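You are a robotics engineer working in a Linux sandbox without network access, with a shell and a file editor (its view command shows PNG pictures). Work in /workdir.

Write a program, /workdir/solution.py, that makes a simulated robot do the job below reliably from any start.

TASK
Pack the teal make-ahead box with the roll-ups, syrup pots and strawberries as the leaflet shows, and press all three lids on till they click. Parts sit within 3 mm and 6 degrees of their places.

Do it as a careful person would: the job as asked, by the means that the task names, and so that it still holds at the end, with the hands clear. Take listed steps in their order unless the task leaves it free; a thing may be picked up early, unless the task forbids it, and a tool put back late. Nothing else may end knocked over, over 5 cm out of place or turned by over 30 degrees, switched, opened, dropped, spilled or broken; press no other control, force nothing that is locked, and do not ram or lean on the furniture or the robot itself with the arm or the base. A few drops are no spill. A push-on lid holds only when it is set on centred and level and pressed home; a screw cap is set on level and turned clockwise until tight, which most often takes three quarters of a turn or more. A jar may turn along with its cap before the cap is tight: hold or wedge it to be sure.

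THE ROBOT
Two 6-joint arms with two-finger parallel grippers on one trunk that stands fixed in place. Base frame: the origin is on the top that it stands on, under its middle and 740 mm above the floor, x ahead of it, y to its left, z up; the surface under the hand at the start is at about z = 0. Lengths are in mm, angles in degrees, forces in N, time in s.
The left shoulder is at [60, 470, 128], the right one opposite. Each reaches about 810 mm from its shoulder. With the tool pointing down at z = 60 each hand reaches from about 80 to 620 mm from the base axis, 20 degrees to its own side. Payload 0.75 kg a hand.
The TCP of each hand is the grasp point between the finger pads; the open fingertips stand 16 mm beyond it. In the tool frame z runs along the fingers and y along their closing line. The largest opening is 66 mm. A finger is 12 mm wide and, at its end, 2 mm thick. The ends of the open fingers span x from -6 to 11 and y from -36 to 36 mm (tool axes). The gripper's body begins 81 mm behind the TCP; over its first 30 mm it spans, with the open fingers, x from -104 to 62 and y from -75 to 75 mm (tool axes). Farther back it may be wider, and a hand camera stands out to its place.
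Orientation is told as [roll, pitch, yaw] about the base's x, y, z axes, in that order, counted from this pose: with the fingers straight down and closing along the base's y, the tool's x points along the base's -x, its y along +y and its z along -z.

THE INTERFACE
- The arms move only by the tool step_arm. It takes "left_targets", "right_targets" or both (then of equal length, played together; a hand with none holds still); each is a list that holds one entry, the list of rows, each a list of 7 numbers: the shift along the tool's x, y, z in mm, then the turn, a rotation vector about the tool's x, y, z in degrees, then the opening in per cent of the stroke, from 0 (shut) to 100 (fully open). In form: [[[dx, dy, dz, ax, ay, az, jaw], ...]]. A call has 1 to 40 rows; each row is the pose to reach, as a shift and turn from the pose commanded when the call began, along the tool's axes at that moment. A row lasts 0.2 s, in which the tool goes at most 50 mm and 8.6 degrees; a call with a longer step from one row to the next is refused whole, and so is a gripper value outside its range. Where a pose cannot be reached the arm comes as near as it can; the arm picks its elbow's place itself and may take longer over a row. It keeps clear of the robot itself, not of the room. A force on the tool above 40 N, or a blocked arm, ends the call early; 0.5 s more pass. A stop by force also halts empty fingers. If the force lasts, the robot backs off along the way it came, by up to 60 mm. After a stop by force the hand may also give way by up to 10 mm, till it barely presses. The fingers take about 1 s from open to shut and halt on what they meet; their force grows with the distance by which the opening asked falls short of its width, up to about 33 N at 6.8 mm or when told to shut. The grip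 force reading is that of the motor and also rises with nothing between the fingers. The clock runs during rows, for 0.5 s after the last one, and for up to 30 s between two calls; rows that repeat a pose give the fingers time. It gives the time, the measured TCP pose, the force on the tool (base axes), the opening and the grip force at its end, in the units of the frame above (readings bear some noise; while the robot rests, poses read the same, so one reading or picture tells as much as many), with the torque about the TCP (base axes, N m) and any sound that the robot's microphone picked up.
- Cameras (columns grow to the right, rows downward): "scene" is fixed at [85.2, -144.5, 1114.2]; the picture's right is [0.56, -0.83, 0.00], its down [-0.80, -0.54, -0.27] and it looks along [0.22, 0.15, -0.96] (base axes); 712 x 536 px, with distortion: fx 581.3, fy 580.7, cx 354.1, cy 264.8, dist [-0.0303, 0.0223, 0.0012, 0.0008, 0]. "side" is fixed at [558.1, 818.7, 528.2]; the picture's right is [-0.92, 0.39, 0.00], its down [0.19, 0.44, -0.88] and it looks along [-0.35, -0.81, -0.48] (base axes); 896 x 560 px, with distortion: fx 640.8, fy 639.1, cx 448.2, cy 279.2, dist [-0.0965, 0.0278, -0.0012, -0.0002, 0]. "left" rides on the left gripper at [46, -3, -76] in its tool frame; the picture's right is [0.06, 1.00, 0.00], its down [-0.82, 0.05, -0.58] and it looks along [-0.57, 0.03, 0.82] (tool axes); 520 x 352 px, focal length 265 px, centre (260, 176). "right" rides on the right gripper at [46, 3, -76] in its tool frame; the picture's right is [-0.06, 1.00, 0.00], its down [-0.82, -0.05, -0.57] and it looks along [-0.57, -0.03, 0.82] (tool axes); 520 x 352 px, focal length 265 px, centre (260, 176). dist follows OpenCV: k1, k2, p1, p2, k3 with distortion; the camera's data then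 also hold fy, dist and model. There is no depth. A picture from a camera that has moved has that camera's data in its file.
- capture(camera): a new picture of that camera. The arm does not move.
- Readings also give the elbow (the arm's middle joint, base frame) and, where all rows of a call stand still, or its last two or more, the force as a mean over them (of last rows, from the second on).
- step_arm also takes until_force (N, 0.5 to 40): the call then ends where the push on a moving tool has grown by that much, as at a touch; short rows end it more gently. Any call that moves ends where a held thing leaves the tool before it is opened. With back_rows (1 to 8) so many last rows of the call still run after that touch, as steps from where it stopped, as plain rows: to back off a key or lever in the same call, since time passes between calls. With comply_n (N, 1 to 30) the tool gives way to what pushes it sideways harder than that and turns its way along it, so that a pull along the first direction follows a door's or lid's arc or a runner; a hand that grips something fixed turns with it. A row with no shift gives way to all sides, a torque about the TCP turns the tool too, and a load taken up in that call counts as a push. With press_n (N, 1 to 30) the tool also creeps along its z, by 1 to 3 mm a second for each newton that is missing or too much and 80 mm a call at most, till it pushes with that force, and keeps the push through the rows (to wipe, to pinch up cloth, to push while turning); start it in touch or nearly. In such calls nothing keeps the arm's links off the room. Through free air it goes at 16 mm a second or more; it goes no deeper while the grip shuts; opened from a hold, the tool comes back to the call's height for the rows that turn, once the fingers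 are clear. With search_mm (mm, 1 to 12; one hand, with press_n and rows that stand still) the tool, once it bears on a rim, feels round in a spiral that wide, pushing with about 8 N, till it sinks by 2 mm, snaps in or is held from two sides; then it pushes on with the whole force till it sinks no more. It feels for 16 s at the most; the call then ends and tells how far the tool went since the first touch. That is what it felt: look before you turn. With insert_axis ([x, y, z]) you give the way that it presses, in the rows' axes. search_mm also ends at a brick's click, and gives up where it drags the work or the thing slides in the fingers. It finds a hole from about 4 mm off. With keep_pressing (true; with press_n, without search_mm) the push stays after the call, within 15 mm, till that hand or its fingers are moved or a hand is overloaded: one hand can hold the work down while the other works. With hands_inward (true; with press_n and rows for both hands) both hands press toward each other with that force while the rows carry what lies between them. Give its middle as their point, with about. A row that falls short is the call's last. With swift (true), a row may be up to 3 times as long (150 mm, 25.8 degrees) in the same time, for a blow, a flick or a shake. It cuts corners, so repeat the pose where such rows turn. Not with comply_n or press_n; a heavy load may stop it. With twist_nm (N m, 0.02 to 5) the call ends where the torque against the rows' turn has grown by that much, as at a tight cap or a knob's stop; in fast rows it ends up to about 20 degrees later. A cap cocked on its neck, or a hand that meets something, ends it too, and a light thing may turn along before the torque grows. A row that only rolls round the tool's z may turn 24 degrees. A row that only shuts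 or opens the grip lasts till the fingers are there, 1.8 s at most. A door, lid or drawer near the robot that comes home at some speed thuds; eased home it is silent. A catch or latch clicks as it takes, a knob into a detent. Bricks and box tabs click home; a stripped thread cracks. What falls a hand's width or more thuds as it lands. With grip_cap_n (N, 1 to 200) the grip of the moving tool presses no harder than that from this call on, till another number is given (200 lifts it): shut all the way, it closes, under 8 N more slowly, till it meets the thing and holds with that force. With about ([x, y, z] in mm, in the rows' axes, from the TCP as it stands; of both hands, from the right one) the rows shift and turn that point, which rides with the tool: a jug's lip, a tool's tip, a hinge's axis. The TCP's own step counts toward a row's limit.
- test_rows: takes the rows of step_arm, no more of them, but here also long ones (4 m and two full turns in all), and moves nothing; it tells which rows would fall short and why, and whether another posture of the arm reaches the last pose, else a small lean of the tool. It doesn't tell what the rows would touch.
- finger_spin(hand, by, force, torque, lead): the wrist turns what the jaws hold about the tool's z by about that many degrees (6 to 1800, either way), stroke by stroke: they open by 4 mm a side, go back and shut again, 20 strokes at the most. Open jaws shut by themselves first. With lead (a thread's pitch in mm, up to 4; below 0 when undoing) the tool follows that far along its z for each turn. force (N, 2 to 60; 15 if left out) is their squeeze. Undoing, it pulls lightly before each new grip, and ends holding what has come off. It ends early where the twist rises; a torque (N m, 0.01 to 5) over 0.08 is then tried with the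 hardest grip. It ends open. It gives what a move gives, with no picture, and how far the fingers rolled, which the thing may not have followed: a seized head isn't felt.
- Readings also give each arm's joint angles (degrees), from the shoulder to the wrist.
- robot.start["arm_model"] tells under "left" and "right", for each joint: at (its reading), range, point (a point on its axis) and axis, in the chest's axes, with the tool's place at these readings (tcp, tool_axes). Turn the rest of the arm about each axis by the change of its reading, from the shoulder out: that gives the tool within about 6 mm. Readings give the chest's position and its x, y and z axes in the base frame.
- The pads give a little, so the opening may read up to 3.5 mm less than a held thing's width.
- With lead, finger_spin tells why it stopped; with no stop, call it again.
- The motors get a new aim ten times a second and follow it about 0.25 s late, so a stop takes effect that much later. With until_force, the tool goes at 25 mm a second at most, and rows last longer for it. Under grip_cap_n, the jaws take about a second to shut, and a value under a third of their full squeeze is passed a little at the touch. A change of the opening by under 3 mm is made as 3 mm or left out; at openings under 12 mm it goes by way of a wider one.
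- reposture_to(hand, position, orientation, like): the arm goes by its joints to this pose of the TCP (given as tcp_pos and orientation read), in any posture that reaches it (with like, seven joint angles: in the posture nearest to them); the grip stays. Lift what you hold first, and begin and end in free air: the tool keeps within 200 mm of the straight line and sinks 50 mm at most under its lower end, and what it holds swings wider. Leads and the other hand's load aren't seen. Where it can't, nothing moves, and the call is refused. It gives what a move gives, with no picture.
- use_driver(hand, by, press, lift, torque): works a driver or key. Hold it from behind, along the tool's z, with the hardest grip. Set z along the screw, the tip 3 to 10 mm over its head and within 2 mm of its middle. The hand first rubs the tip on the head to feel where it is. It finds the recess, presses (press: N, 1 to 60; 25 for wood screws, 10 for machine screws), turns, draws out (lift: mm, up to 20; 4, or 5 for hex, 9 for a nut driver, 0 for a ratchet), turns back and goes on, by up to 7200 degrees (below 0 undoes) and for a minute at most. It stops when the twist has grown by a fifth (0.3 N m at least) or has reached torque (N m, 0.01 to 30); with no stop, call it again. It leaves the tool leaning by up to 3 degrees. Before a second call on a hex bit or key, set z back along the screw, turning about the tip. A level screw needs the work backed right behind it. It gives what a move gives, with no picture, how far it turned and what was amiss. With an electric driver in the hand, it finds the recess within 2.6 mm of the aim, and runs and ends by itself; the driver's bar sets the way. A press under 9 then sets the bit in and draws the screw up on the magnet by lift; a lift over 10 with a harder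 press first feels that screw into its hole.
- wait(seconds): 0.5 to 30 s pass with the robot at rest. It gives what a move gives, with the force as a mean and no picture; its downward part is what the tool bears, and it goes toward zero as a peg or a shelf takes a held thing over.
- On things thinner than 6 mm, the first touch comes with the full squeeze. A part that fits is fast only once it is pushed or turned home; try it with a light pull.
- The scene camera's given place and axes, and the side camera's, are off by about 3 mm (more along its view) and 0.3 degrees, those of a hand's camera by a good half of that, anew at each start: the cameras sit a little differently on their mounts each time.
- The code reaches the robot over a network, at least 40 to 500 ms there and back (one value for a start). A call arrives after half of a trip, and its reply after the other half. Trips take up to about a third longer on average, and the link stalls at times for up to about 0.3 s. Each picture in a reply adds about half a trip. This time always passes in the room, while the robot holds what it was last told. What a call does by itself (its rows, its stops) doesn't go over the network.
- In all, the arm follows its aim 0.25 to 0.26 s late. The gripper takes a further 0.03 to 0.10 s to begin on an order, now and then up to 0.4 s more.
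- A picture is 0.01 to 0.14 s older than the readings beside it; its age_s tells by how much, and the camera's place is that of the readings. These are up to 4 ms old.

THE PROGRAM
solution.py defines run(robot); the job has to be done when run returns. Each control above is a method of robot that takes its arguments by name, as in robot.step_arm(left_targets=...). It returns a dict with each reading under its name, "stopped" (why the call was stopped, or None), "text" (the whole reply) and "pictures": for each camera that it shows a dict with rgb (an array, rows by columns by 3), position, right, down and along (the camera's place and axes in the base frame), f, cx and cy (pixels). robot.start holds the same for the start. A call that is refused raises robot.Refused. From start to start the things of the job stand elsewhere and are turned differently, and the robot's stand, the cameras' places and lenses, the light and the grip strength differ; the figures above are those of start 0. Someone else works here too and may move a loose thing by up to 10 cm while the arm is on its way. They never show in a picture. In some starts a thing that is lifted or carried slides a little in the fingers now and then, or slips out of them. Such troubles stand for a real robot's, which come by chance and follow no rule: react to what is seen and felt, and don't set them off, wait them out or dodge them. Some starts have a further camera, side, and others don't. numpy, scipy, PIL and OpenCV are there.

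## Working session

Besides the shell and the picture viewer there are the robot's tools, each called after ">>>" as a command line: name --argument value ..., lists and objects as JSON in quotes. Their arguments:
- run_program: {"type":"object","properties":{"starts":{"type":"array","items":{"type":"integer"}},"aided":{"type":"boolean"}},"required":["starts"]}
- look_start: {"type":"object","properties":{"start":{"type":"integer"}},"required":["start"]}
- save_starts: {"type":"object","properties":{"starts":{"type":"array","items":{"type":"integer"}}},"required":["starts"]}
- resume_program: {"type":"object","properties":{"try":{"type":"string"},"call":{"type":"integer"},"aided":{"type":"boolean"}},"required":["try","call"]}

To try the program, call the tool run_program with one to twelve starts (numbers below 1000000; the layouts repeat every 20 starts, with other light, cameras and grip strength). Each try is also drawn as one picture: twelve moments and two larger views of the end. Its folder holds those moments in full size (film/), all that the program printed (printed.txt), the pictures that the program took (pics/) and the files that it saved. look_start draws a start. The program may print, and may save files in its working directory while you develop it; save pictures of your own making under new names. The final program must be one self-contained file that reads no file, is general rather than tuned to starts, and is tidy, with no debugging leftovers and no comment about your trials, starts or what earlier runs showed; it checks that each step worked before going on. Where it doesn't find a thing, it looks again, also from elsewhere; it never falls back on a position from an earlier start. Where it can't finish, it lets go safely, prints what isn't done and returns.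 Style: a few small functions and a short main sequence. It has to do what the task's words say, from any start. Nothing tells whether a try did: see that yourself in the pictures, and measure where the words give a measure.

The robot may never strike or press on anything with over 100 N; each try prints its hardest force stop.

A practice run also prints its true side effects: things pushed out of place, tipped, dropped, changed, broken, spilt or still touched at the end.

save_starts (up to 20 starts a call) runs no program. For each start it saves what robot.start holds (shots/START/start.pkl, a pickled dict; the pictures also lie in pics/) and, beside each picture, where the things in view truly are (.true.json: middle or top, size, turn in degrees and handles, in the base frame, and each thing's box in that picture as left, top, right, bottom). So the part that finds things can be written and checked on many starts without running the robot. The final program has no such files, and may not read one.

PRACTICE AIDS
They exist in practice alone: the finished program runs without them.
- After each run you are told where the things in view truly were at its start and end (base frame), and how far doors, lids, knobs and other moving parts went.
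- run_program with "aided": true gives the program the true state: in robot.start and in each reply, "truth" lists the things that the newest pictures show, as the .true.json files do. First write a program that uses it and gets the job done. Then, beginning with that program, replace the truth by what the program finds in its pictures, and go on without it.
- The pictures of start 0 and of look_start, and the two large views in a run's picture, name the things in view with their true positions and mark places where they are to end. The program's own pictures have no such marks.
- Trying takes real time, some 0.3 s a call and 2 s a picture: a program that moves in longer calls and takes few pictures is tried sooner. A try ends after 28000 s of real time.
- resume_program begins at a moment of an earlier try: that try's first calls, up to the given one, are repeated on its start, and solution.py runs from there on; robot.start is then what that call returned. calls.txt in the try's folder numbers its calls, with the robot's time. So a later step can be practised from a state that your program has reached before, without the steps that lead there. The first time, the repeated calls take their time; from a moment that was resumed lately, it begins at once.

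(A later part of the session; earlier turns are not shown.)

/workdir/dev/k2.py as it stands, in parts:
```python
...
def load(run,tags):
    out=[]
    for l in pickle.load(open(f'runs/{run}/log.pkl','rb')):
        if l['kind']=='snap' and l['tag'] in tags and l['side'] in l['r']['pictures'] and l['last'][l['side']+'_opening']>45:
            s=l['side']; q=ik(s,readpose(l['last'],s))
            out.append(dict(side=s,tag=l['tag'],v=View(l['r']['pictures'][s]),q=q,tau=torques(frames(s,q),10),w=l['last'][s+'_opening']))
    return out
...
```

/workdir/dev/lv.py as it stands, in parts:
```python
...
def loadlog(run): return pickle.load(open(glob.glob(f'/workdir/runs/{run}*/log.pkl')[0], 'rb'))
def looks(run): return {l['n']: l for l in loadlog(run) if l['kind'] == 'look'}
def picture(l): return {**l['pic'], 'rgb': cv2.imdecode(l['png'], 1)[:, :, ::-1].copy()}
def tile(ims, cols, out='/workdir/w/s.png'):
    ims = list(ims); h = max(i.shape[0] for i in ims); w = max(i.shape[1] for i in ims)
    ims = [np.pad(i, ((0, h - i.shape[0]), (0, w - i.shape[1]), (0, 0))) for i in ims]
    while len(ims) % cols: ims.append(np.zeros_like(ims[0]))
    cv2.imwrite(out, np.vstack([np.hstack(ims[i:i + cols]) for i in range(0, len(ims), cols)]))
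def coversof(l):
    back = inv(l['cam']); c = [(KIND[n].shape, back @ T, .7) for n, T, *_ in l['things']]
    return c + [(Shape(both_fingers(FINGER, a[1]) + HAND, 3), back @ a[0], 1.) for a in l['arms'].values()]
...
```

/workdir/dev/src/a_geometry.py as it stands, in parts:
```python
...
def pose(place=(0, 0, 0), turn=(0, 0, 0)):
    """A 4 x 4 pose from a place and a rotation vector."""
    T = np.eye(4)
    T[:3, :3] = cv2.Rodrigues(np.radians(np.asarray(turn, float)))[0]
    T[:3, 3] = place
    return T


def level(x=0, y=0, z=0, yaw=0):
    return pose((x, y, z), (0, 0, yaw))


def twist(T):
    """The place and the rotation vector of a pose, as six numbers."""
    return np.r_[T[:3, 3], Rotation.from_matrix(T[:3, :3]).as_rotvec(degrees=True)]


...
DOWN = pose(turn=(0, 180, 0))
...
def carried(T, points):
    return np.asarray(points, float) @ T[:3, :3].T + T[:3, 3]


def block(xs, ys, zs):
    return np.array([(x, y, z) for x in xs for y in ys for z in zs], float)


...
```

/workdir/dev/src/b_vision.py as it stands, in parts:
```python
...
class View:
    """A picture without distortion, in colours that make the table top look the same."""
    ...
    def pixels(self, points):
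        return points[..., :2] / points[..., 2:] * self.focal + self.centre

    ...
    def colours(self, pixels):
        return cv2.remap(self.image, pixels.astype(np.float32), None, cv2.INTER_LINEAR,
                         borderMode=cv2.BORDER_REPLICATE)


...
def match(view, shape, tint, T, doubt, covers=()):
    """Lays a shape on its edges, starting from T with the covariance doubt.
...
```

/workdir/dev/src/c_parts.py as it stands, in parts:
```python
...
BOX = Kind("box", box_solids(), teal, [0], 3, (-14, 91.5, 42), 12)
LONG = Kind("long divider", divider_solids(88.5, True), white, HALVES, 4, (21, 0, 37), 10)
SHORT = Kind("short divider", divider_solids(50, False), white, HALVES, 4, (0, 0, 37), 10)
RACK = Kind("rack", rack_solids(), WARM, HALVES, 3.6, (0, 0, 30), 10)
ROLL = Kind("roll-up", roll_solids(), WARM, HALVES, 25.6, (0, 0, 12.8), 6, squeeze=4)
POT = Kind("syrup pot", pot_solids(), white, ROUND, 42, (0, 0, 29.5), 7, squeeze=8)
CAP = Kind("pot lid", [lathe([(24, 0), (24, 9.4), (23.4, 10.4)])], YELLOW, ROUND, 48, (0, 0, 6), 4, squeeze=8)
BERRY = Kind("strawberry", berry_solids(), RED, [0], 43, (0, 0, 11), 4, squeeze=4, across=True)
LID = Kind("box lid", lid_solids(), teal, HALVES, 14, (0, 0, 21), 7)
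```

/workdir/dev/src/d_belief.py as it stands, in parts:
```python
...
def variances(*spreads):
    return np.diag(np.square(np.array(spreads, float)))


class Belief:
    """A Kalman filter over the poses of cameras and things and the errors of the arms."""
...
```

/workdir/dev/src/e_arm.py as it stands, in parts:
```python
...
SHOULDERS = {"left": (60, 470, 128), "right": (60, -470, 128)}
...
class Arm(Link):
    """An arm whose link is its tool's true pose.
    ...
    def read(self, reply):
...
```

View /workdir/w/s.png

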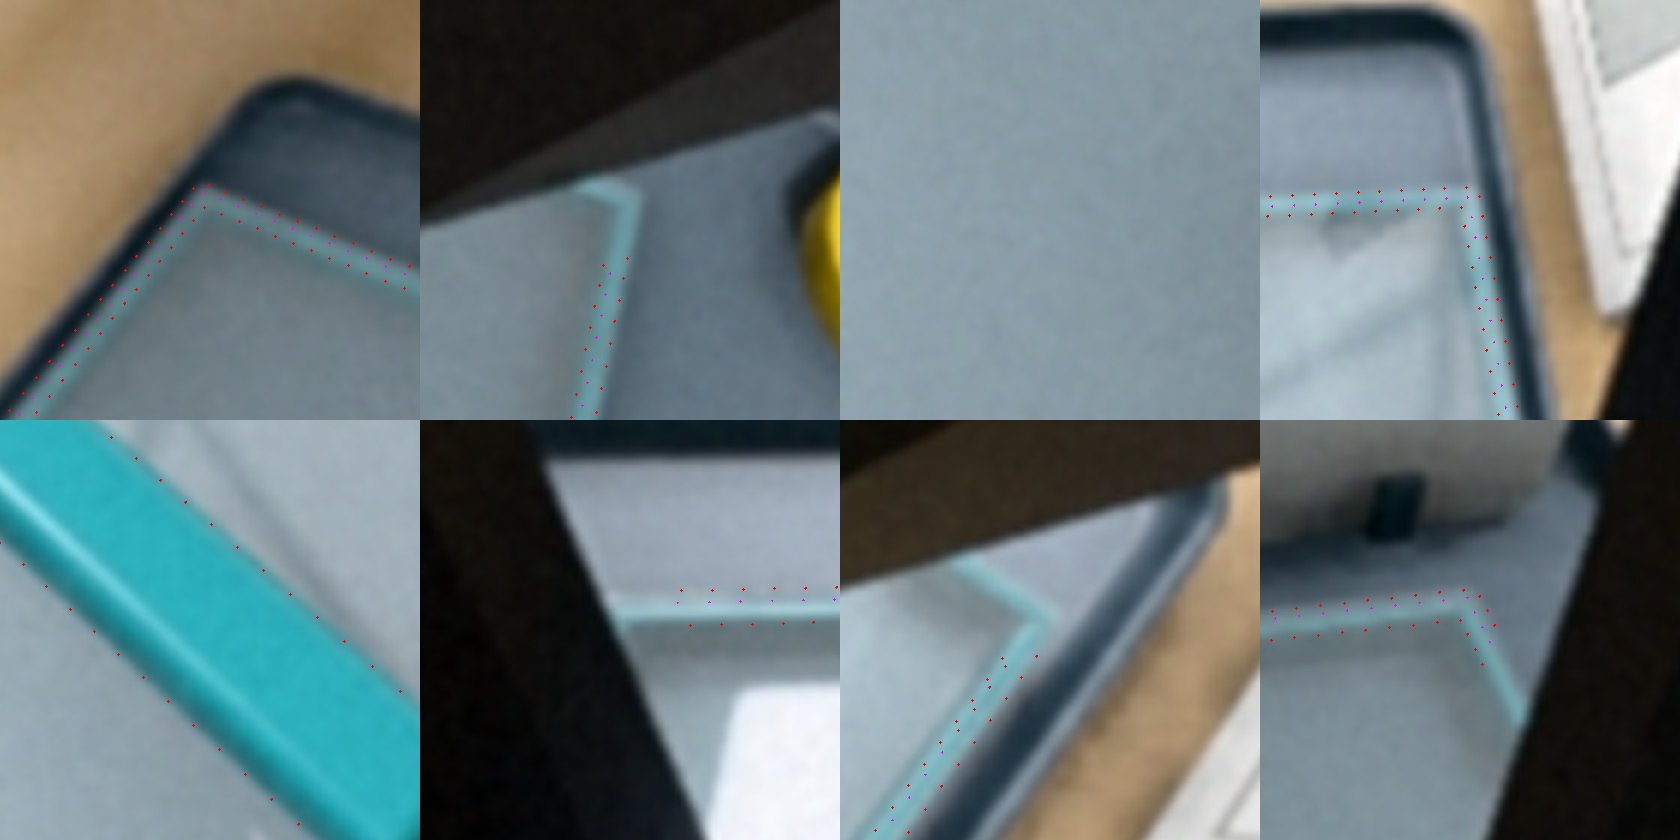

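```bash
cd /workdir; cat > dev/q3.py <<'E'
import sys; sys.path.insert(0,'dev')
from lv import *
L=looks('010')
def tb(l):
    t=[t for t in l['truth'] if t['name']=='make-ahead box']; return (t[0]['centre'],t[0]['yaw']) if t else None
for n in range(11,38):
    l=L[n]; k=[i for i,t in enumerate(l['things']) if t[0]=='box'][0]; B=l['things'][k][1]
    v=View(picture(l)); cov=coversof(l); cov=cov[:k]+cov[k+1:]; T=inv(l['cam'])@B
    f=match(v,BOX.shape,BOX.tint,T,variances(3,3,3,1,1,1),cov)
    s=''
    if f: s=f"share {f.share:.2f} free-est {twist(inv(T)@f.pose)} sd {np.sqrt(np.diag(inv(f.information+inv(variances(3,3,3,1,1,1)))))}"
    print(n,l['name'][0],'cam in box',(inv(B)@l['cam'])[:3,3].round(),'est',twist(B@level(yaw=90)).round(1),tb(l),s)
E
python dev/q3.py
```

```text
11 r cam in box [ 27.  88. 166.] est [ 269.6   -6.2   -0.9   -0.3   -0.3 -105.8] ([271.0, -3.0, 28.0], 164.0) share 1.00 free-est [-0.34 -0.25  0.49 -0.81 -0.05  0.24] sd [0.56 0.4  1.12 0.45 0.6  0.15]
12 r cam in box [278. 101. 239.] est [196.6   4.1   0.   -0.1  -0.   -0.5] ([198.0, 6.0, 28.0], -90.0) share 0.91 free-est [ 0.53  0.16  0.16  0.15 -0.25 -0.06] sd [0.54 0.3  0.45 0.26 0.18 0.21]
13 l cam in box [-280.   99.  240.] est [196.7   3.8  -0.1  -0.1  -0.   -0.4] ([198.0, 6.0, 28.0], -90.0) share 0.93 free-est [ 0.04 -0.   -0.63  0.15  0.18  0.18] sd [0.55 0.27 0.46 0.27 0.16 0.18]
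14 r cam in box [323.  85. 215.] est [196.9   3.7  -0.1  -0.1  -0.1  -0.4] ([198.0, 6.0, 28.0], -90.0) share 0.98 free-est [ 1.1   0.19  0.21  0.15 -0.34 -0.13] sd [1.25 0.5  1.   0.41 0.41 0.31]
15 r cam in box [288.  85. 166.] est [196.9   3.6  -0.1  -0.1  -0.1  -0.4] ([198.0, 6.0, 28.0], -90.0) share 0.97 free-est [ 0.96 -0.04  0.52  0.01 -0.15 -0.1 ] sd [0.95 0.52 1.06 0.36 0.41 0.34]
16 r cam in box [287.  86. 147.] est [196.9   3.6  -0.1  -0.1  -0.1  -0.4] ([198.0, 6.0, 28.0], -90.0) share 1.00 free-est [-0.27 -0.08  0.53  0.1  -0.15  0.04] sd [2.85 1.45 2.33 0.91 0.86 0.8 ]
17 l cam in box [-279.  100.  240.] est [196.7   3.7  -0.2  -0.1  -0.1  -0.4] ([198.0, 6.0, 28.0], -90.0) share 0.95 free-est [-0.26 -1.14 -1.87  0.06  0.17  0.17] sd [0.55 0.29 0.54 0.3  0.21 0.2 ]
18 r cam in box [  7. -12. 201.] est [196.6   3.7  -0.2  -0.1  -0.1  -0.4] ([198.0, 6.0, 28.0], -90.0) share 0.87 free-est [-0.32  0.01 -0.02  0.3  -0.5  -0.02] sd [0.35 0.28 0.24 0.45 0.55 0.24]
19 l cam in box [-279.  100.  240.] est [196.6   3.7  -0.3  -0.1  -0.1  -0.4] ([198.0, 6.0, 28.0], -90.0) share 0.94 free-est [-0.05 -1.07 -1.69  0.04  0.15  0.11] sd [0.56 0.3  0.51 0.3  0.2  0.2 ]
20 r cam in box [ 10.  -0. 177.] est [196.2   4.9   0.7  -0.7  -1.1  -0.3] ([198.0, 6.0, 28.0], -90.0) share 0.91 free-est [-0.13 -0.04  0.19  0.19  0.01  0.08] sd [0.42 0.27 1.   0.48 0.84 0.23]
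21 l cam in box [-277.  105.  240.] est [196.2   4.4   0.1  -0.4  -1.   -0.2] ([198.0, 6.0, 28.0], -90.0) share 0.95 free-est [ 0.52 -0.51 -1.85 -0.56  0.35  0.05] sd [0.56 0.31 0.52 0.29 0.2  0.2 ]
22 r cam in box [  4.  -3. 138.] est [196.4   4.   -1.    0.3  -0.4  -0.3] ([198.0, 6.0, 28.0], -90.0) share 1.00 free-est [ 0.01 -0.   -0.07  0.02  0.05  0.01] sd [0.33 0.2  0.6  0.57 0.6  0.19]
23 r cam in box [  7. -46. 205.] est [196.4   3.9  -1.1   0.2  -0.1  -0.3] ([198.0, 6.0, 28.0], -90.0) share 0.95 free-est [ 0.27  0.02 -0.06  0.09  0.41  0.3 ] sd [0.19 0.21 0.14 0.31 0.35 0.22]
24 r cam in box [308.  44. 216.] est [196.7   4.   -1.2  -0.1  -0.1  -0.3] ([198.0, 6.0, 28.0], -90.0) share 0.96 free-est [ 0.89  0.39  0.3   0.44 -0.29 -0.31] sd [0.83 0.31 0.65 0.36 0.32 0.27]
25 r cam in box [275.  45. 166.] est [196.7   3.8  -1.2  -0.2  -0.2  -0.3] ([198.0, 6.0, 28.0], -90.0) share 0.98 free-est [ 1.47  0.01  0.64  0.37 -0.22 -0.21] sd [0.69 0.41 0.9  0.35 0.36 0.32]
26 r cam in box [273.  45. 146.] est [196.7   3.8  -1.2  -0.2  -0.2  -0.3] ([198.0, 6.0, 28.0], -90.0) 
27 l cam in box [-279.  102.  241.] est [196.5   3.9  -1.3  -0.1  -0.2  -0.3] ([198.0, 6.0, 28.0], -90.0) share 0.93 free-est [ 0.13 -0.78 -0.55  0.14  0.06  0.12] sd [0.56 0.29 0.49 0.29 0.18 0.19]
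28 r cam in box [103.  -1. 191.] est [196.5   4.   -1.3  -0.   -0.2  -0.3] ([198.0, 6.0, 28.0], -90.0) share 1.00 free-est [-0.23 -0.07  0.2   0.1   0.3  -0.  ] sd [0.15 0.18 0.3  0.48 0.24 0.16]
29 l cam in box [-279.  102.  241.] est [196.4   4.   -1.3  -0.   -0.3  -0.3] ([198.0, 6.0, 28.0], -90.0) share 0.92 free-est [ 0.23 -0.66 -0.48  0.09  0.01  0.12] sd [0.56 0.3  0.49 0.29 0.18 0.19]
30 r cam in box [103.  -1. 161.] est [196.4   4.   -1.3  -0.   -0.2  -0.2] ([198.0, 6.0, 28.0], -90.0) share 0.98 free-est [-0.23 -0.26  0.47  0.01  0.37  0.06] sd [0.12 0.17 0.25 0.29 0.2  0.14]
31 l cam in box [-279.  102.  241.] est [196.3   4.   -1.3  -0.   -0.3  -0.2] ([198.0, 6.0, 28.0], -90.0) share 0.94 free-est [ 0.26 -0.51 -0.38  0.11 -0.04  0.07] sd [0.56 0.3  0.5  0.28 0.19 0.2 ]
32 r cam in box [104.  -2. 121.] est [196.3   4.   -1.3  -0.   -0.3  -0.2] ([198.0, 6.0, 28.0], -90.0) share 0.58 free-est [ 0.12 -0.13  0.7   0.01  0.47 -0.01] sd [0.13 0.18 0.87 0.28 0.63 0.14]
33 r cam in box [129.   2. 206.] est [197.2   4.4  -1.6   0.1  -1.5  -0.5] ([198.0, 6.0, 28.0], -90.0) share 0.83 free-est [-0.   -0.    0.01  0.02  0.01  0.  ] sd [0.09 0.13 0.15 0.24 0.09 0.08]
34 l cam in box [-454.  212.  204.] est [197.2   4.4  -1.7   0.1  -1.5  -0.4] ([198.0, 6.0, 28.0], -90.0) share 0.85 free-est [ 1.08  1.03  0.64 -0.02  0.29 -0.02] sd [2.56 1.33 2.04 0.9  0.74 0.62]
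35 l cam in box [-419.  211.  157.] est [197.2   4.4  -1.8   0.1  -1.4  -0.4] ([198.0, 6.0, 28.0], -90.0) share 0.87 free-est [ 1.32  2.32  0.92  0.12  0.52 -0.31] sd [2.74 1.64 2.01 0.92 0.8  0.74]
36 l cam in box [-419.  212.  135.] est [197.2   4.4  -1.8   0.1  -1.4  -0.4] ([198.0, 6.0, 28.0], -90.0) 
37 r cam in box [276. 111. 237.] est [196.6   1.8  -1.8  -0.6  -0.6  -0.8] ([198.0, 6.0, 28.0], -90.0) share 0.89 free-est [ 0.04 -0.05 -0.14 -0.05 -0.07  0.02] sd [0.57 0.37 0.72 0.31 0.34 0.23]
```

```bash
cd /workdir; cat > dev/q4.py <<'E'
import sys; sys.path.insert(0,'dev')
from lv import *
import copy
log=loadlog('010'); L=looks('010')
ref=L[16]; B=[t[1] for t in ref['things'] if t[0]=='box'][0]
class R: start=[e['r'] for e in log if e['kind']=='move'][0]
arms={s:Arm(R,s,Belief()) for s in SHOULDERS}
for s in arms: arms[s].errors=ref['arms'][s][3]
def sub(sh,keep):
    s=copy.copy(sh)
    for a in 'points along face_a face_b length sharp'.split(): setattr(s,a,getattr(sh,a)[keep])
    return s
P=BOX.shape.points; per=(abs(P[:,0])>111)|(abs(P[:,1])>89.5)
S={'all':BOX.shape,'nolow':sub(BOX.shape,~(per&(P[:,2]<4))),'rim':sub(BOX.shape,P[:,2]>50),'inner':sub(BOX.shape,~per)}
D=variances(2,2,2,.3,.3,1)
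for e in log:
    if e['kind']=='move': last=e['r']
    elif 12<=e['n']<=37:
        l=e; a=arms[l['name']]; a.read(last); cam=a.pose@ref['arms'][l['name']][4]
        k=[i for i,t in enumerate(l['things']) if t[0]=='box'][0]
        v=View(picture(l)); cov=coversof(l); cov=cov[:k]+cov[k+1:]; T=inv(cam)@B; out=[]
        for nm,sh in S.items():
            f=match(v,sh,BOX.tint,T,D,cov)
            out.append(f"{nm} {f.share:.2f} {twist(inv(T)@f.pose).round(1)}" if f else '')
        print(l['n'],l['name'][0],(inv(B)@cam)[:3,3].round(),*out)
E
python dev/q4.py
```

```text
12 r [278. 101. 239.] all 0.91 [ 0.1  0.5  0.2  0.1 -0.2 -0.1] nolow 0.89 [-0.7  0.2 -0.3  0.1 -0.1 -0.3] rim 0.90 [-0.7  0.1 -0.4  0.  -0.1 -0.4] inner 0.65 [-0.3  0.2  0.6 -0.  -0.   0.1]
13 l [-279.   99.  240.] all 0.93 [ 0.2 -0.1 -0.8  0.1  0.1  0.2] nolow 0.86 [-1.3 -0.5 -1.   0.1 -0.1  0.2] rim 0.88 [-0.4 -0.6 -0.9  0.2  0.  -0.1] inner 0.62 [-1.1 -0.4 -0.6 -0.   0.   0.2]
14 r [323.  85. 215.] all 0.98 [ 0.3  0.4  0.1  0.1 -0.1 -0.1] nolow 0.97 [ 1.5  0.3 -0.8 -0.   0.1 -0.1] rim 0.97 [ 1.2  0.4 -1.  -0.   0.1 -0.1] inner 0.67 [-0.1  0.2  0.2 -0.  -0.  -0. ]
15 r [288.  85. 166.] all 0.97 [ 0.8 -0.   0.6  0.  -0.1 -0.1] nolow 1.00 [ 0.1 -0.1  0.4  0.   0.   0. ] rim 1.00 [ 0.7  0.  -1.1 -0.   0.1 -0. ] inner 0.68 [ 0.  -0.1  0.4 -0.  -0.  -0.1]
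16 r [287.  86. 147.] all 1.00 [-0.2 -0.1  0.4  0.  -0.   0. ] nolow 1.00 [-0.2 -0.1  0.4  0.  -0.   0. ] rim 1.00 [-0.2 -0.1  0.4  0.  -0.   0. ] 
17 l [-279.  100.  241.] all 0.95 [ 0.4  0.3 -1.   0.   0.1  0.3] nolow 0.83 [-1.  -0.1 -1.2  0.1 -0.2  0.2] rim 0.84 [-0.4 -0.5 -1.2  0.1 -0.  -0.2] inner 0.60 [-0.9  0.2 -0.7 -0.   0.   0.1]
18 r [  7. -12. 200.] all 0.84 [-0.3  0.2 -0.2  0.1 -0.1 -0.1] nolow 0.84 [-0.3  0.2 -0.2  0.1 -0.1 -0.1] rim 0.88 [-0.2 -0.  -0.2  0.1  0.  -0.2] inner 0.68 [-0.6  0.3 -1.   0.   0.  -0.2]
19 l [-279.  101.  241.] all 0.94 [ 0.4  0.2 -1.1  0.   0.1  0.2] nolow 0.85 [-0.7 -0.2 -1.2  0.1 -0.  -0.1] rim 0.85 [-0.6 -0.4 -1.2  0.1 -0.  -0.2] inner 0.57 [-0.5  0.2 -0.3 -0.  -0.  -0.1]
20 r [  7.  -4. 178.] all 0.78 [-1.3 -0.2  1.2  0.2 -0.  -0.2] nolow 0.78 [-1.3 -0.2  1.2  0.2 -0.  -0.2] rim 0.91 [-0.1  0.  -0.1  0.1  0.  -0.9] inner 0.65 [-0.9 -0.3 -0.9  0.1  0.  -0.1]
21 l [-279.  101.  241.] all 0.95 [ 0.4  0.2 -1.2  0.1  0.1  0.3] nolow 0.88 [-1.  -0.1 -1.4  0.1 -0.1  0.3] rim 0.88 [-1.  -0.2 -1.5  0.1 -0.1  0.2] inner 0.57 [-0.5  0.1 -0.9  0.   0.   0.1]
22 r [  4.  -4. 137.] all 1.00 [-0.6 -0.2 -0.8  0.   0.1  0. ] nolow 1.00 [-0.6 -0.2 -0.8  0.   0.1  0. ]  inner 0.60 [-0.6 -0.2 -1.   0.   0.   0. ]
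23 r [  8. -46. 204.] all 0.91 [-0.3  0.1 -0.8 -0.   0.2  0.1] nolow 0.91 [-0.3  0.1 -0.8 -0.   0.2  0.1] rim 0.92 [-0.1 -0.3 -0.6  0.2  0.2 -0.1] inner 0.69 [-1.   0.4 -0.8  0.   0.1 -0.1]
24 r [308.  44. 215.] all 0.96 [-0.2  0.7 -0.4  0.2 -0.1 -0.2] nolow 0.94 [-0.6  0.8 -0.4  0.1 -0.1 -0.3] rim 0.95 [-1.2  1.  -0.6  0.1 -0.  -0.2] inner 0.66 [ 0.1  0.2  0.2  0.  -0.   0.1]
25 r [275.  46. 166.] all 0.97 [ 0.9  0.2  0.2  0.2 -0.1 -0.1] nolow 1.00 [-0.   0.3  0.2  0.1  0.  -0.1] rim 0.99 [-0.   0.2  0.1  0.1  0.  -0.1] inner 0.66 [-0.1  0.3  0.3  0.  -0.   0. ]
26 r [273.  45. 145.]    
27 l [-279.  101.  241.] all 0.93 [ 0.3  0.1 -1.   0.1  0.1  0.4] nolow 0.86 [ 0.1 -0.2 -1.2  0.1  0.1  0.3] rim 0.87 [ 0.3 -0.3 -1.2  0.1  0.1  0.3] inner 0.55 [-0.6  0.2 -0.6  0.   0.   0.2]
28 r [103.  -1. 190.] all 1.00 [-0.7  0.  -0.8  0.   0.3  0. ] nolow 1.00 [-0.7  0.  -0.8  0.   0.3  0. ] rim 1.00 [-1.4 -0.  -0.9  0.   0.3  0.1] inner 0.71 [-0.6  0.  -0.9  0.   0.   0. ]
29 l [-279.  101.  241.] all 0.93 [ 0.3  0.  -1.1  0.1  0.1  0.4] nolow 0.88 [ 0.4 -0.3 -1.4  0.   0.1  0.4] rim 0.87 [ 0.5 -0.4 -1.3  0.   0.1  0.4] inner 0.56 [-0.6  0.2 -0.6  0.   0.   0.1]
30 r [103.  -1. 160.] all 0.97 [-0.8 -0.3 -1.   0.1  0.   0.1] nolow 0.97 [-0.8 -0.3 -1.   0.1  0.   0.1] rim 0.98 [ 0.3 -0.2 -0.8 -0.   0.1  0.1] inner 0.67 [-0.8 -0.2 -0.9  0.1  0.1  0.1]
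31 l [-279.  101.  241.] all 0.94 [ 0.4  0.1 -1.   0.1  0.1  0.4] nolow 0.89 [-0.3 -0.2 -1.1  0.2  0.   0.1] rim 0.90 [ 0.  -0.2 -1.2  0.1  0.   0.2] inner 0.60 [-0.5  0.2 -0.7  0.   0.  -0. ]
32 r [104.  -2. 120.] all 0.58 [-0.2 -0.3 -0.6  0.   0.1  0. ] nolow 0.58 [-0.2 -0.3 -0.6  0.   0.1  0. ]  inner 0.58 [-0.2 -0.3 -0.6  0.   0.1  0. ]
33 r [129.  -3. 204.] all 0.77 [-1.4  0.1 -0.7  0.7  0.4  0. ] nolow 0.76 [-0.5  0.1 -1.1  0.2 -0.  -0. ] rim 0.77 [-0.3  0.2 -1.1  0.1 -0.  -0. ] inner 0.66 [-0.5 -0.2  0.   0.   0.   0.1]
34 l [-454.  206.  210.] all 0.74 [ 0.5  0.2  0.6 -0.   0.1  0.2]   
35 l [-419.  207.  164.] all 0.75 [ 1.   0.9  1.4  0.   0.1 -0.2]   
36 l [-419.  208.  141.]    
37 r [277. 107. 240.] all 0.87 [ 0.5  0.6  0.7  0.2 -0.1 -0.2] nolow 0.82 [-0.7  0.2  0.2  0.1 -0.  -0.5] rim 0.85 [-0.6 -0.1 -0.3  0.1 -0.2 -0.5] inner 0.57 [-0.4  0.4  0.7 -0.  -0.  -0.1]
```

```bash
cd /workdir; cat > dev/q5.py <<'E'
import sys; sys.path.insert(0,'dev')
from lv import *
import json
log=loadlog('010')
i=[j for j,e in enumerate(log) if e['kind']=='look' and e['n']==13][0]
for e in log[i-1:i+16]:
    if e['kind']=='move': print(e['side'],e['r']['clock'],e['r']['left_tcp_pos'],e['r']['left_orientation'])
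    elif e['name']=='left': print('   pic',e['pic']['position'],{k:v for k,v in e['pic'].items() if k in('age_s',)})
# drift between a move's reading and the picture right after it
d=[]
for a,b in zip(log,log[1:]):
    if a['kind']=='move' and b['kind']=='look' and b['name']==a['side']:
        s=a['side']; R=Rotation.from_euler('xyz',a['r'][s+'_orientation'],degrees=True).as_matrix()@DOWN[:3,:3]
        d.append((s,R.T@(np.array(b['pic']['position'])-a['r'][s+'_tcp_pos'])))
for s in SHOULDERS:
    D=np.array([x for k,x in d if k==s]); print(s,np.median(D,0),D.std(0),abs(D-np.median(D,0)).max(0))
for s in range(20):
    st=pickle.load(open(f'shots/{s}/start.pkl','rb')); t=json.load(open(glob.glob(f'shots/{s}/**/*scene.true.json',recursive=True)[0])); t=t['things'] if isinstance(t,dict) else t
    print(s,np.round(st['left_tcp_pos']),np.round(st['right_tcp_pos']),np.round(st['pictures']['scene']['position']),[(x['name'][:4],x['centre'][:2],x['yaw']) for x in t if x['name'] in('make-ahead box','long divider')])
E
python dev/q5.py
```

```text
left 65.0 [273.8, 207.6, 200.3] [2.4, -34.1, -113.6]
   pic [301.3 283.8 236.5] {'age_s': 0.087}
right 68.6 [274.2, 207.3, 200.8] [2.5, -34.1, -113.6]
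right 70.5 [274.3, 207.4, 200.9] [2.5, -34.1, -113.6]
right 72.2 [274.4, 207.3, 201.1] [2.5, -34.1, -113.6]
right 74.0 [274.6, 207.2, 201.2] [2.5, -34.1, -113.6]
right 75.4 [274.7, 207.2, 201.3] [2.6, -34.1, -113.6]
right 77.2 [274.8, 207.1, 201.4] [2.6, -34.1, -113.6]
right 82.3 [275.1, 206.9, 201.3] [2.6, -34.2, -113.6]
   pic [302.2 283.2 237.6] {'age_s': 0.11}
right 84.4 [275.2, 206.8, 201.4] [2.6, -34.2, -113.6]
right 85.6 [275.2, 206.8, 201.4] [2.6, -34.2, -113.6]
right 86.9 [275.3, 206.8, 201.4] [2.6, -34.2, -113.6]
left [ 46.07  -2.33 -75.55] [0.42 0.35 0.16] [1.14 1.04 0.39]
right [ 46.36   3.09 -75.34] [0.28 0.21 0.22] [0.72 0.57 0.63]
0 [267. 233. 326.] [352. -33. 222.] [  85. -144. 1114.] [('make', [344.0, -11.0], -83.0), ('long', [283.0, -260.0], -90.0)]
1 [331. 255. 277.] [345. -75. 220.] [  -4.   94. 1104.] [('make', [362.0, -19.0], -93.0), ('long', [130.0, -268.0], -130.0)]
2 [267. 370. 347.] [ 396. -471.  203.] [  52. -134. 1126.] [('make', [314.0, 85.0], -93.0), ('long', [283.0, -160.0], -90.0)]
3 [430. 332. 222.] [352. -33. 219.] [  40. -102. 1129.] [('make', [363.0, -5.0], -92.0), ('long', [283.0, -260.0], -90.0)]
4 [405. 323. 251.] [288. -18. 220.] [ -71.  132. 1461.] [('make', [337.0, -18.0], -92.0), ('long', [283.0, -260.0], -90.0)]
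5 [342. 238. 222.] [288. -28. 258.] [-120.  -89. 1442.] [('make', [294.0, -12.0], -5.0), ('long', [283.0, -260.0], -90.0)]
6 [413. 305. 221.] [347. -64. 219.] [ 471.  -27. 1483.] [('make', [367.0, -14.0], -90.0), ('long', [112.0, -264.0], -69.0)]
7 [349. 474. 251.] [ 396. -470.  203.] [  25.   67. 1140.] [('make', [305.0, 90.0], -14.0), ('long', [283.0, -160.0], -90.0)]
8 [308. 283. 298.] [288. -23. 220.] [ 173. -298. 1464.] [('make', [363.0, -12.0], -23.0), ('long', [283.0, -260.0], -90.0)]
9 [326. 378. 296.] [ 396. -470.  203.] [ 314.  -38. 1156.] [('make', [328.0, 100.0], -89.0), ('long', [283.0, -160.0], -90.0)]
10 [311. 423. 279.] [289.  -8. 219.] [  86.  341. 1071.] [('make', [344.0, 45.0], -88.0), ('long', [283.0, -210.0], -90.0)]
11 [300. 292. 279.] [346. -65. 220.] [ 171. -211. 1482.] [('make', [372.0, -2.0], -97.0), ('long', [283.0, -260.0], -90.0)]
12 [359. 330. 244.] [285. -46. 251.] [ 174.   16. 1145.] [('make', [266.0, -33.0], -7.0), ('long', [283.0, -260.0], -90.0)]
13 [393. 324. 222.] [288. -24. 221.] [  30.  -19. 1113.] [('make', [271.0, -3.0], 164.0), ('long', [283.0, -260.0], -90.0)]
14 [294. 434. 298.] [ 396. -471.  203.] [ -54. -174. 1083.] [('make', [345.0, 90.0], -90.0), ('long', [283.0, -160.0], -90.0)]
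15 [324. 264. 283.] [348. -58. 220.] [ -99.   52. 1086.] [('make', [336.0, -10.0], -84.0), ('long', [283.0, -260.0], -90.0)]
16 [307. 352. 254.] [289.   6. 219.] [   4.  139. 1108.] [('make', [338.0, 88.0], -96.0), ('long', [283.0, -160.0], -90.0)]
17 [283. 213. 316.] [289. -13. 220.] [ 725.  186. 1404.] [('make', [348.0, -4.0], -1.0), ('long', [205.0, -293.0], 92.0)]
18 [324. 495. 250.] [ 395. -469.  203.] [ -37.   34. 1115.] [('make', [339.0, 92.0], 7.0), ('long', [162.0, -201.0], -113.0)]
19 [394. 361. 276.] [288. -23. 220.] [ -67.  -71. 1091.] [('make', [299.0, -30.0], 3.0), ('long', [283.0, -260.0], -90.0)]
```

```bash
cd /workdir; cat > dev/c1.py <<'E'
import sys; sys.path.insert(0,'dev')
from lv import *
import json
NAMES = {'make-ahead box': BOX, 'long divider': LONG, 'short divider': SHORT, 'roll-up rack': RACK, 'french toast roll-up': ROLL,
         'syrup pot': POT, 'syrup pot lid': CAP, 'garnish strawberry': BERRY, 'make-ahead box lid': LID}
def shot(s):
    st=pickle.load(open(f'shots/{s}/start.pkl','rb')); t=json.load(open(glob.glob(f'shots/{s}/**/*scene.true.json',recursive=True)[0])); return st,(t['things'] if isinstance(t,dict) else t)
def campose(p): return pose(p['position'],Rotation.from_matrix(np.c_[p['right'],p['down'],p['along']]).as_rotvec(degrees=True))
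def rectify(v,C,z,cell=2):
    X,Y=np.meshgrid(np.arange(560,0,-cell),np.arange(640,-560,-cell),indexing='ij')
    return v.colours(v.pixels(carried(inv(C),np.stack([X,Y,0*X+z],-1))))
if __name__=='__main__':
    ims=[]
    for s in map(int,sys.argv[1].split(',')):
        st,t=shot(s); p=st['pictures']['scene']; v=View(p); im=rectify(v,campose(p),15)
        w=im.reshape(-1,3); w=w[(w[:,0]>w[:,2]*1.1)&(w.mean(1)>80)]; print(s,np.median(w,0))
        ims.append(im[:,:,::-1].clip(0,255).astype(np.uint8))
    tile(ims,3)
E
python dev/c1.py 0,1,2,3,4,5,6,7,8,9,10,11,12,14,15,16,17,18
```

```text
0 [177.57 145.22 103.49]
1 [186.05 138.96  94.78]
2 [179.66 151.23 114.26]
3 [193.16 160.66 122.03]
4 [182.53 146.68 105.24]
5 [192.8  151.03 104.7 ]
6 [196.06 157.86 112.29]
7 [183.92 148.49 101.01]
8 [242.75 195.41 147.55]
9 [156.17 121.05  83.19]
10 [186.95 153.28 110.92]
11 [204.77 161.8  112.67]
12 [212.64 167.6  116.36]
14 [156.   121.48  91.46]
15 [164.7  130.89  88.35]
16 [166.32 142.32  99.83]
17 [230.68 181.3  130.42]
18 [167.95 121.06  89.77]
```

View /workdir/w/s.png

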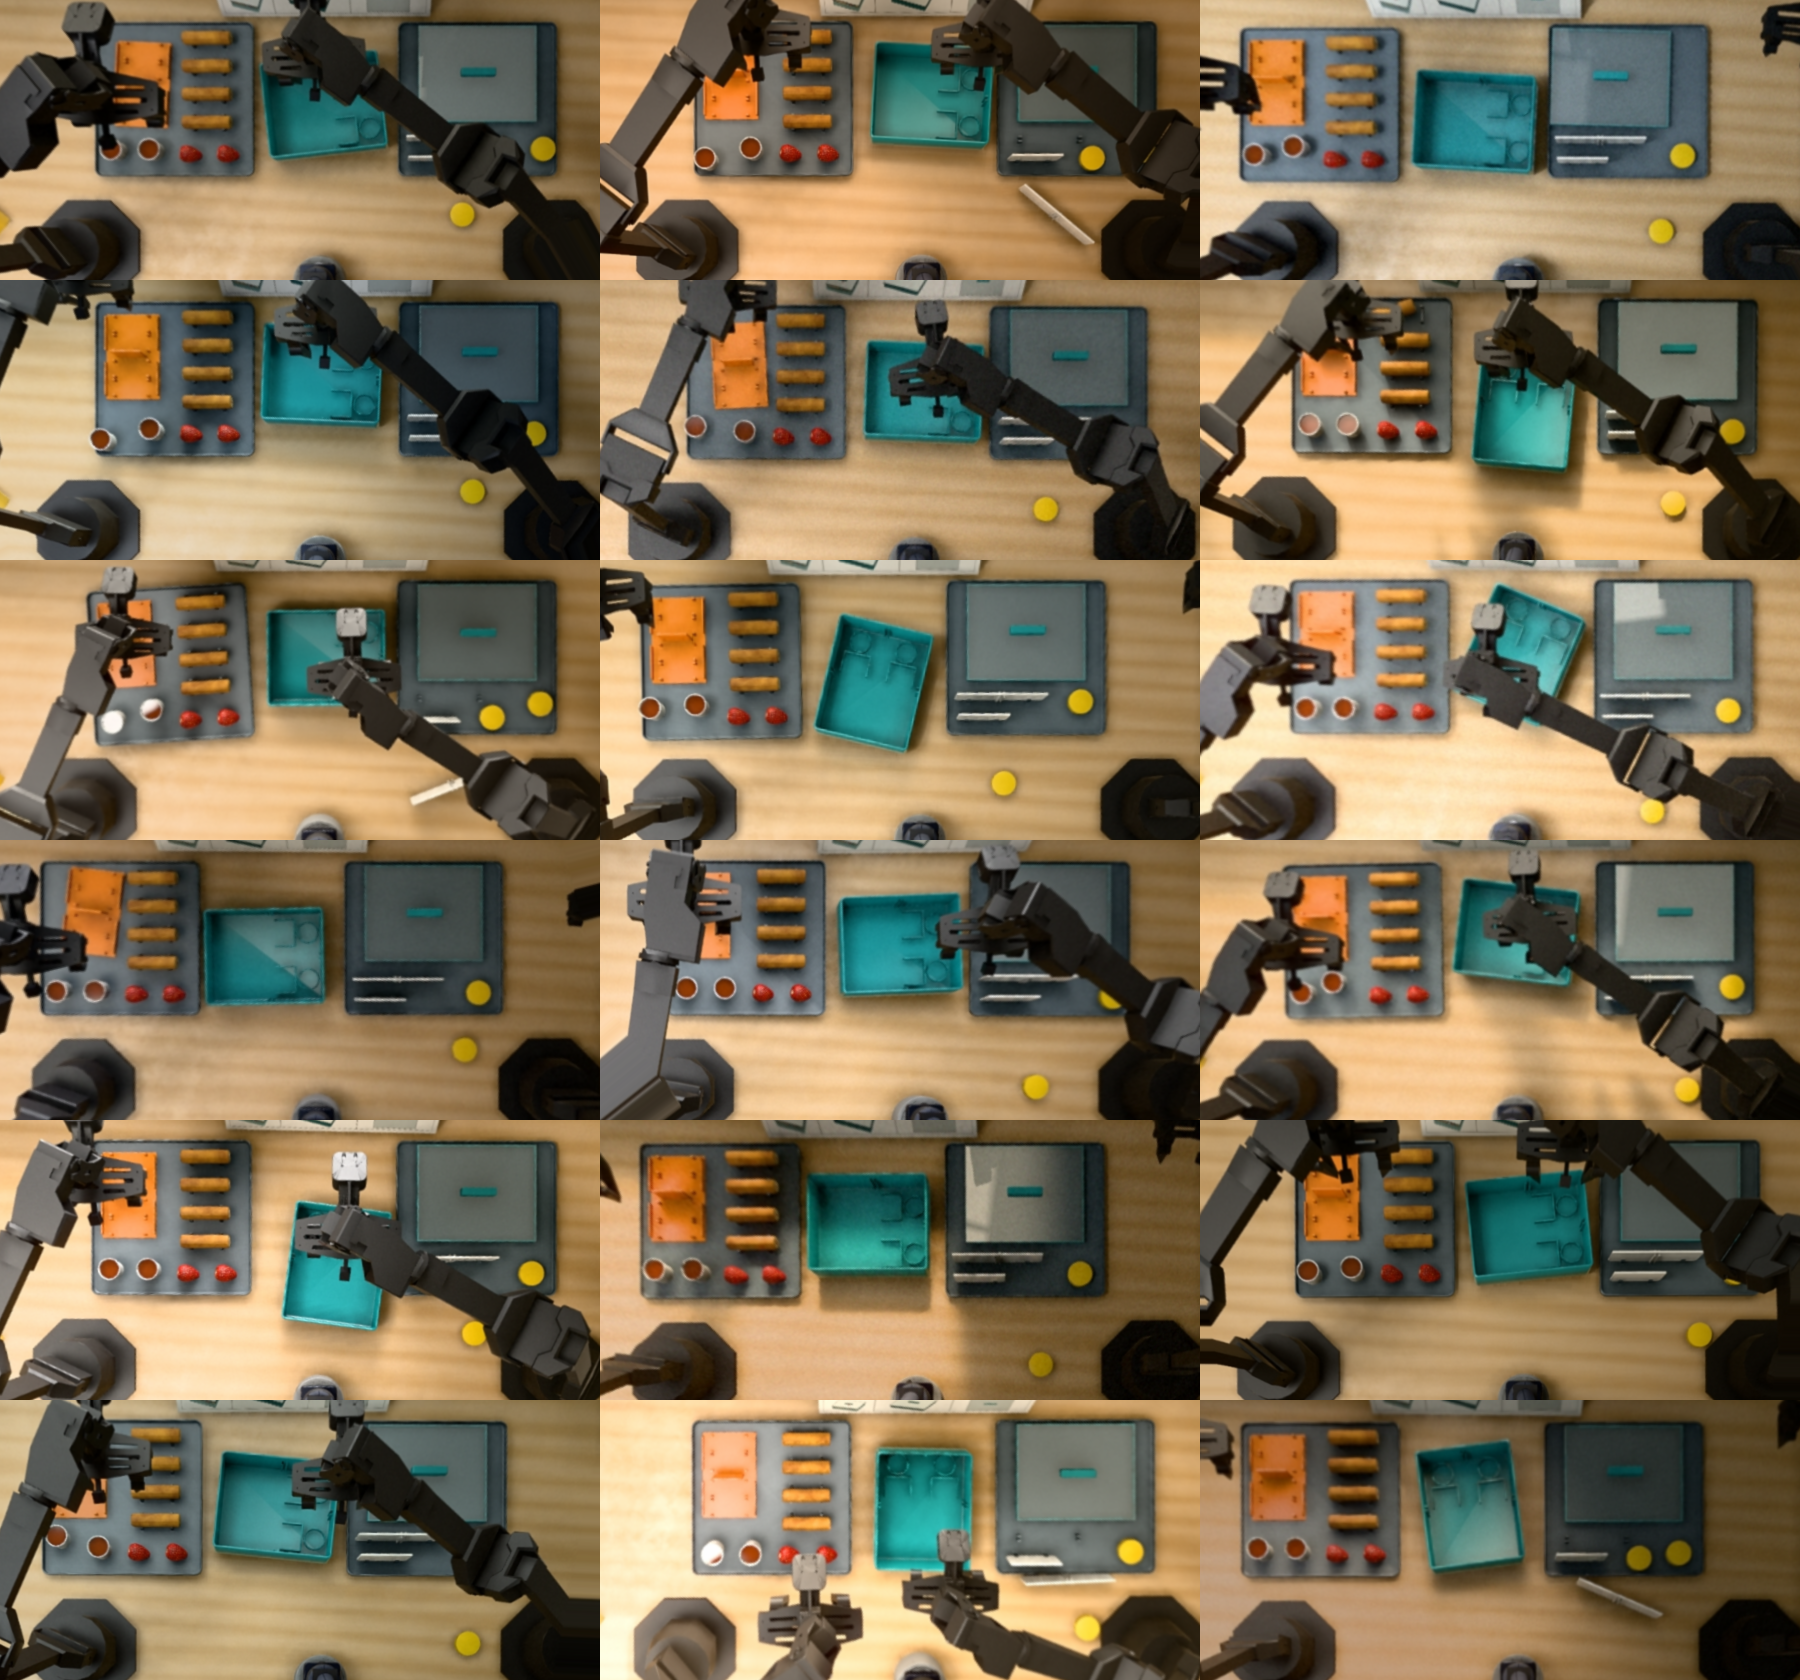

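```bash
cd /workdir; cat > dev/c2.py <<'E'
import sys; sys.path.insert(0,'dev')
from c1 import *
from collections import defaultdict
def hsv(c): return cv2.cvtColor(np.float32(c).reshape(1,-1,3),cv2.COLOR_RGB2HSV)[0]
S=defaultdict(list)
def add(v,C,truth,tag):
    im=rectify(v,C,0,6).reshape(-1,3); h=hsv(im); w=(abs(h[:,0]-32)<14)&(h[:,1]>.25)&(h[:,1]<.6)&(h[:,2]>60); wood=np.median(im[w],0); g=np.array([190,152,110])/wood
    S['wood'].append(np.percentile(hsv(im[w]*g),50,axis=0))
    for t in truth:
        if t['name'] not in NAMES and 'tray' not in t['name']: continue
        k=NAMES.get(t['name']); T=level(*t['centre'],t['yaw']); sx,sy,sz=t['size']
        if k in(LONG,SHORT): pts=block(np.linspace(-.4,.4,9)*sx,[0],[10,15,20,22])
        elif k is LID: pts=block(np.linspace(-25,25,9),(-3,0,3),[13])
        elif k is None: pts=block(np.linspace(-.45,.45,9)*sx,np.linspace(-.45,.45,9)*sy,[-4])
        elif k in(BOX,RACK): pts=block(np.linspace(-.4,.4,9)*sx,np.linspace(-.4,.4,9)*sy,[3-sz/2])
        else: pts=block(np.linspace(-.22,.22,5)*sx,np.linspace(-.22,.22,5)*sy,[sz/4])
        c=v.colours(v.pixels(carried(inv(C)@T,pts))[None])[0]*g; h=hsv(c); h[:,0]=(h[:,0]+60)%360-60; m=np.median(h,0)
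        if m[1]>.25 or m[2]>100 or k is None: S[t['name']].append(m)
for s in range(20):
    st,t=shot(s); p=st['pictures']['scene']; add(View(p),campose(p),t,s)
for n,a in S.items():
    a=np.array(a); print(f'{n:22s}',len(a),*[np.percentile(a[:,i],(0,10,50,90,100)).round(2) for i in range(3)])
E
python dev/c2.py
```

```text
wood                   20 [30.62 31.31 31.56 32.51 33.68] [0.36 0.39 0.41 0.42 0.43] [190. 190. 190. 190. 190.]
make-ahead box         20 [127.29 178.4  181.21 183.63 185.65] [0.28 0.44 0.66 0.81 0.83] [ 64.8   81.19 122.05 146.75 174.42]
long divider           15 [ -7.77  26.23  31.51  93.55 248.  ] [0.02 0.03 0.08 0.25 0.57] [ 22.17  64.77 173.95 203.29 209.72]
short divider          17 [ 10.13  24.31  32.61 131.12 247.18] [0.02 0.03 0.08 0.26 0.33] [ 30.    66.86 181.81 205.75 214.91]
roll-up rack           19 [22.92 24.01 25.72 28.12 28.54] [0.41 0.58 0.77 0.88 0.92] [ 48.92 108.43 216.86 250.3  261.35]
french toast roll-up   78 [28.71 31.4  32.68 34.19 35.67] [0.64 0.71 0.76 0.83 0.92] [ 91.11 138.58 173.03 216.79 280.07]
syrup pot              40 [-15.68  14.61  21.73  22.84 227.37] [0.03 0.3  0.92 0.96 0.98] [ 90.08 111.11 134.62 168.43 235.38]
garnish strawberry     40 [ 4.6   6.11  8.19  9.32 10.3 ] [0.34 0.76 0.86 0.92 0.96] [ 95.46 117.17 147.1  181.02 250.8 ]
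syrup pot lid          37 [36.59 41.89 47.21 49.12 51.64] [0.58 0.76 0.95 0.98 0.98] [ 13.04 103.54 200.84 222.93 243.95]
make-ahead box lid     19 [ 37.14 147.82 180.33 183.41 184.98] [0.29 0.5  0.79 0.88 0.9 ] [ 27.01  65.66  96.9  130.22 136.86]
roll-up tray           18 [ 33.13  33.34  40.91 196.35 198.77] [0.06 0.1  0.13 0.21 0.27] [ 87.04  93.95 114.46 134.67 155.55]
box lid tray           1 [195.61 195.61 195.61 195.61 195.61] [0.16 0.16 0.16 0.16 0.16] [102.29 102.29 102.29 102.29 102.29]
```

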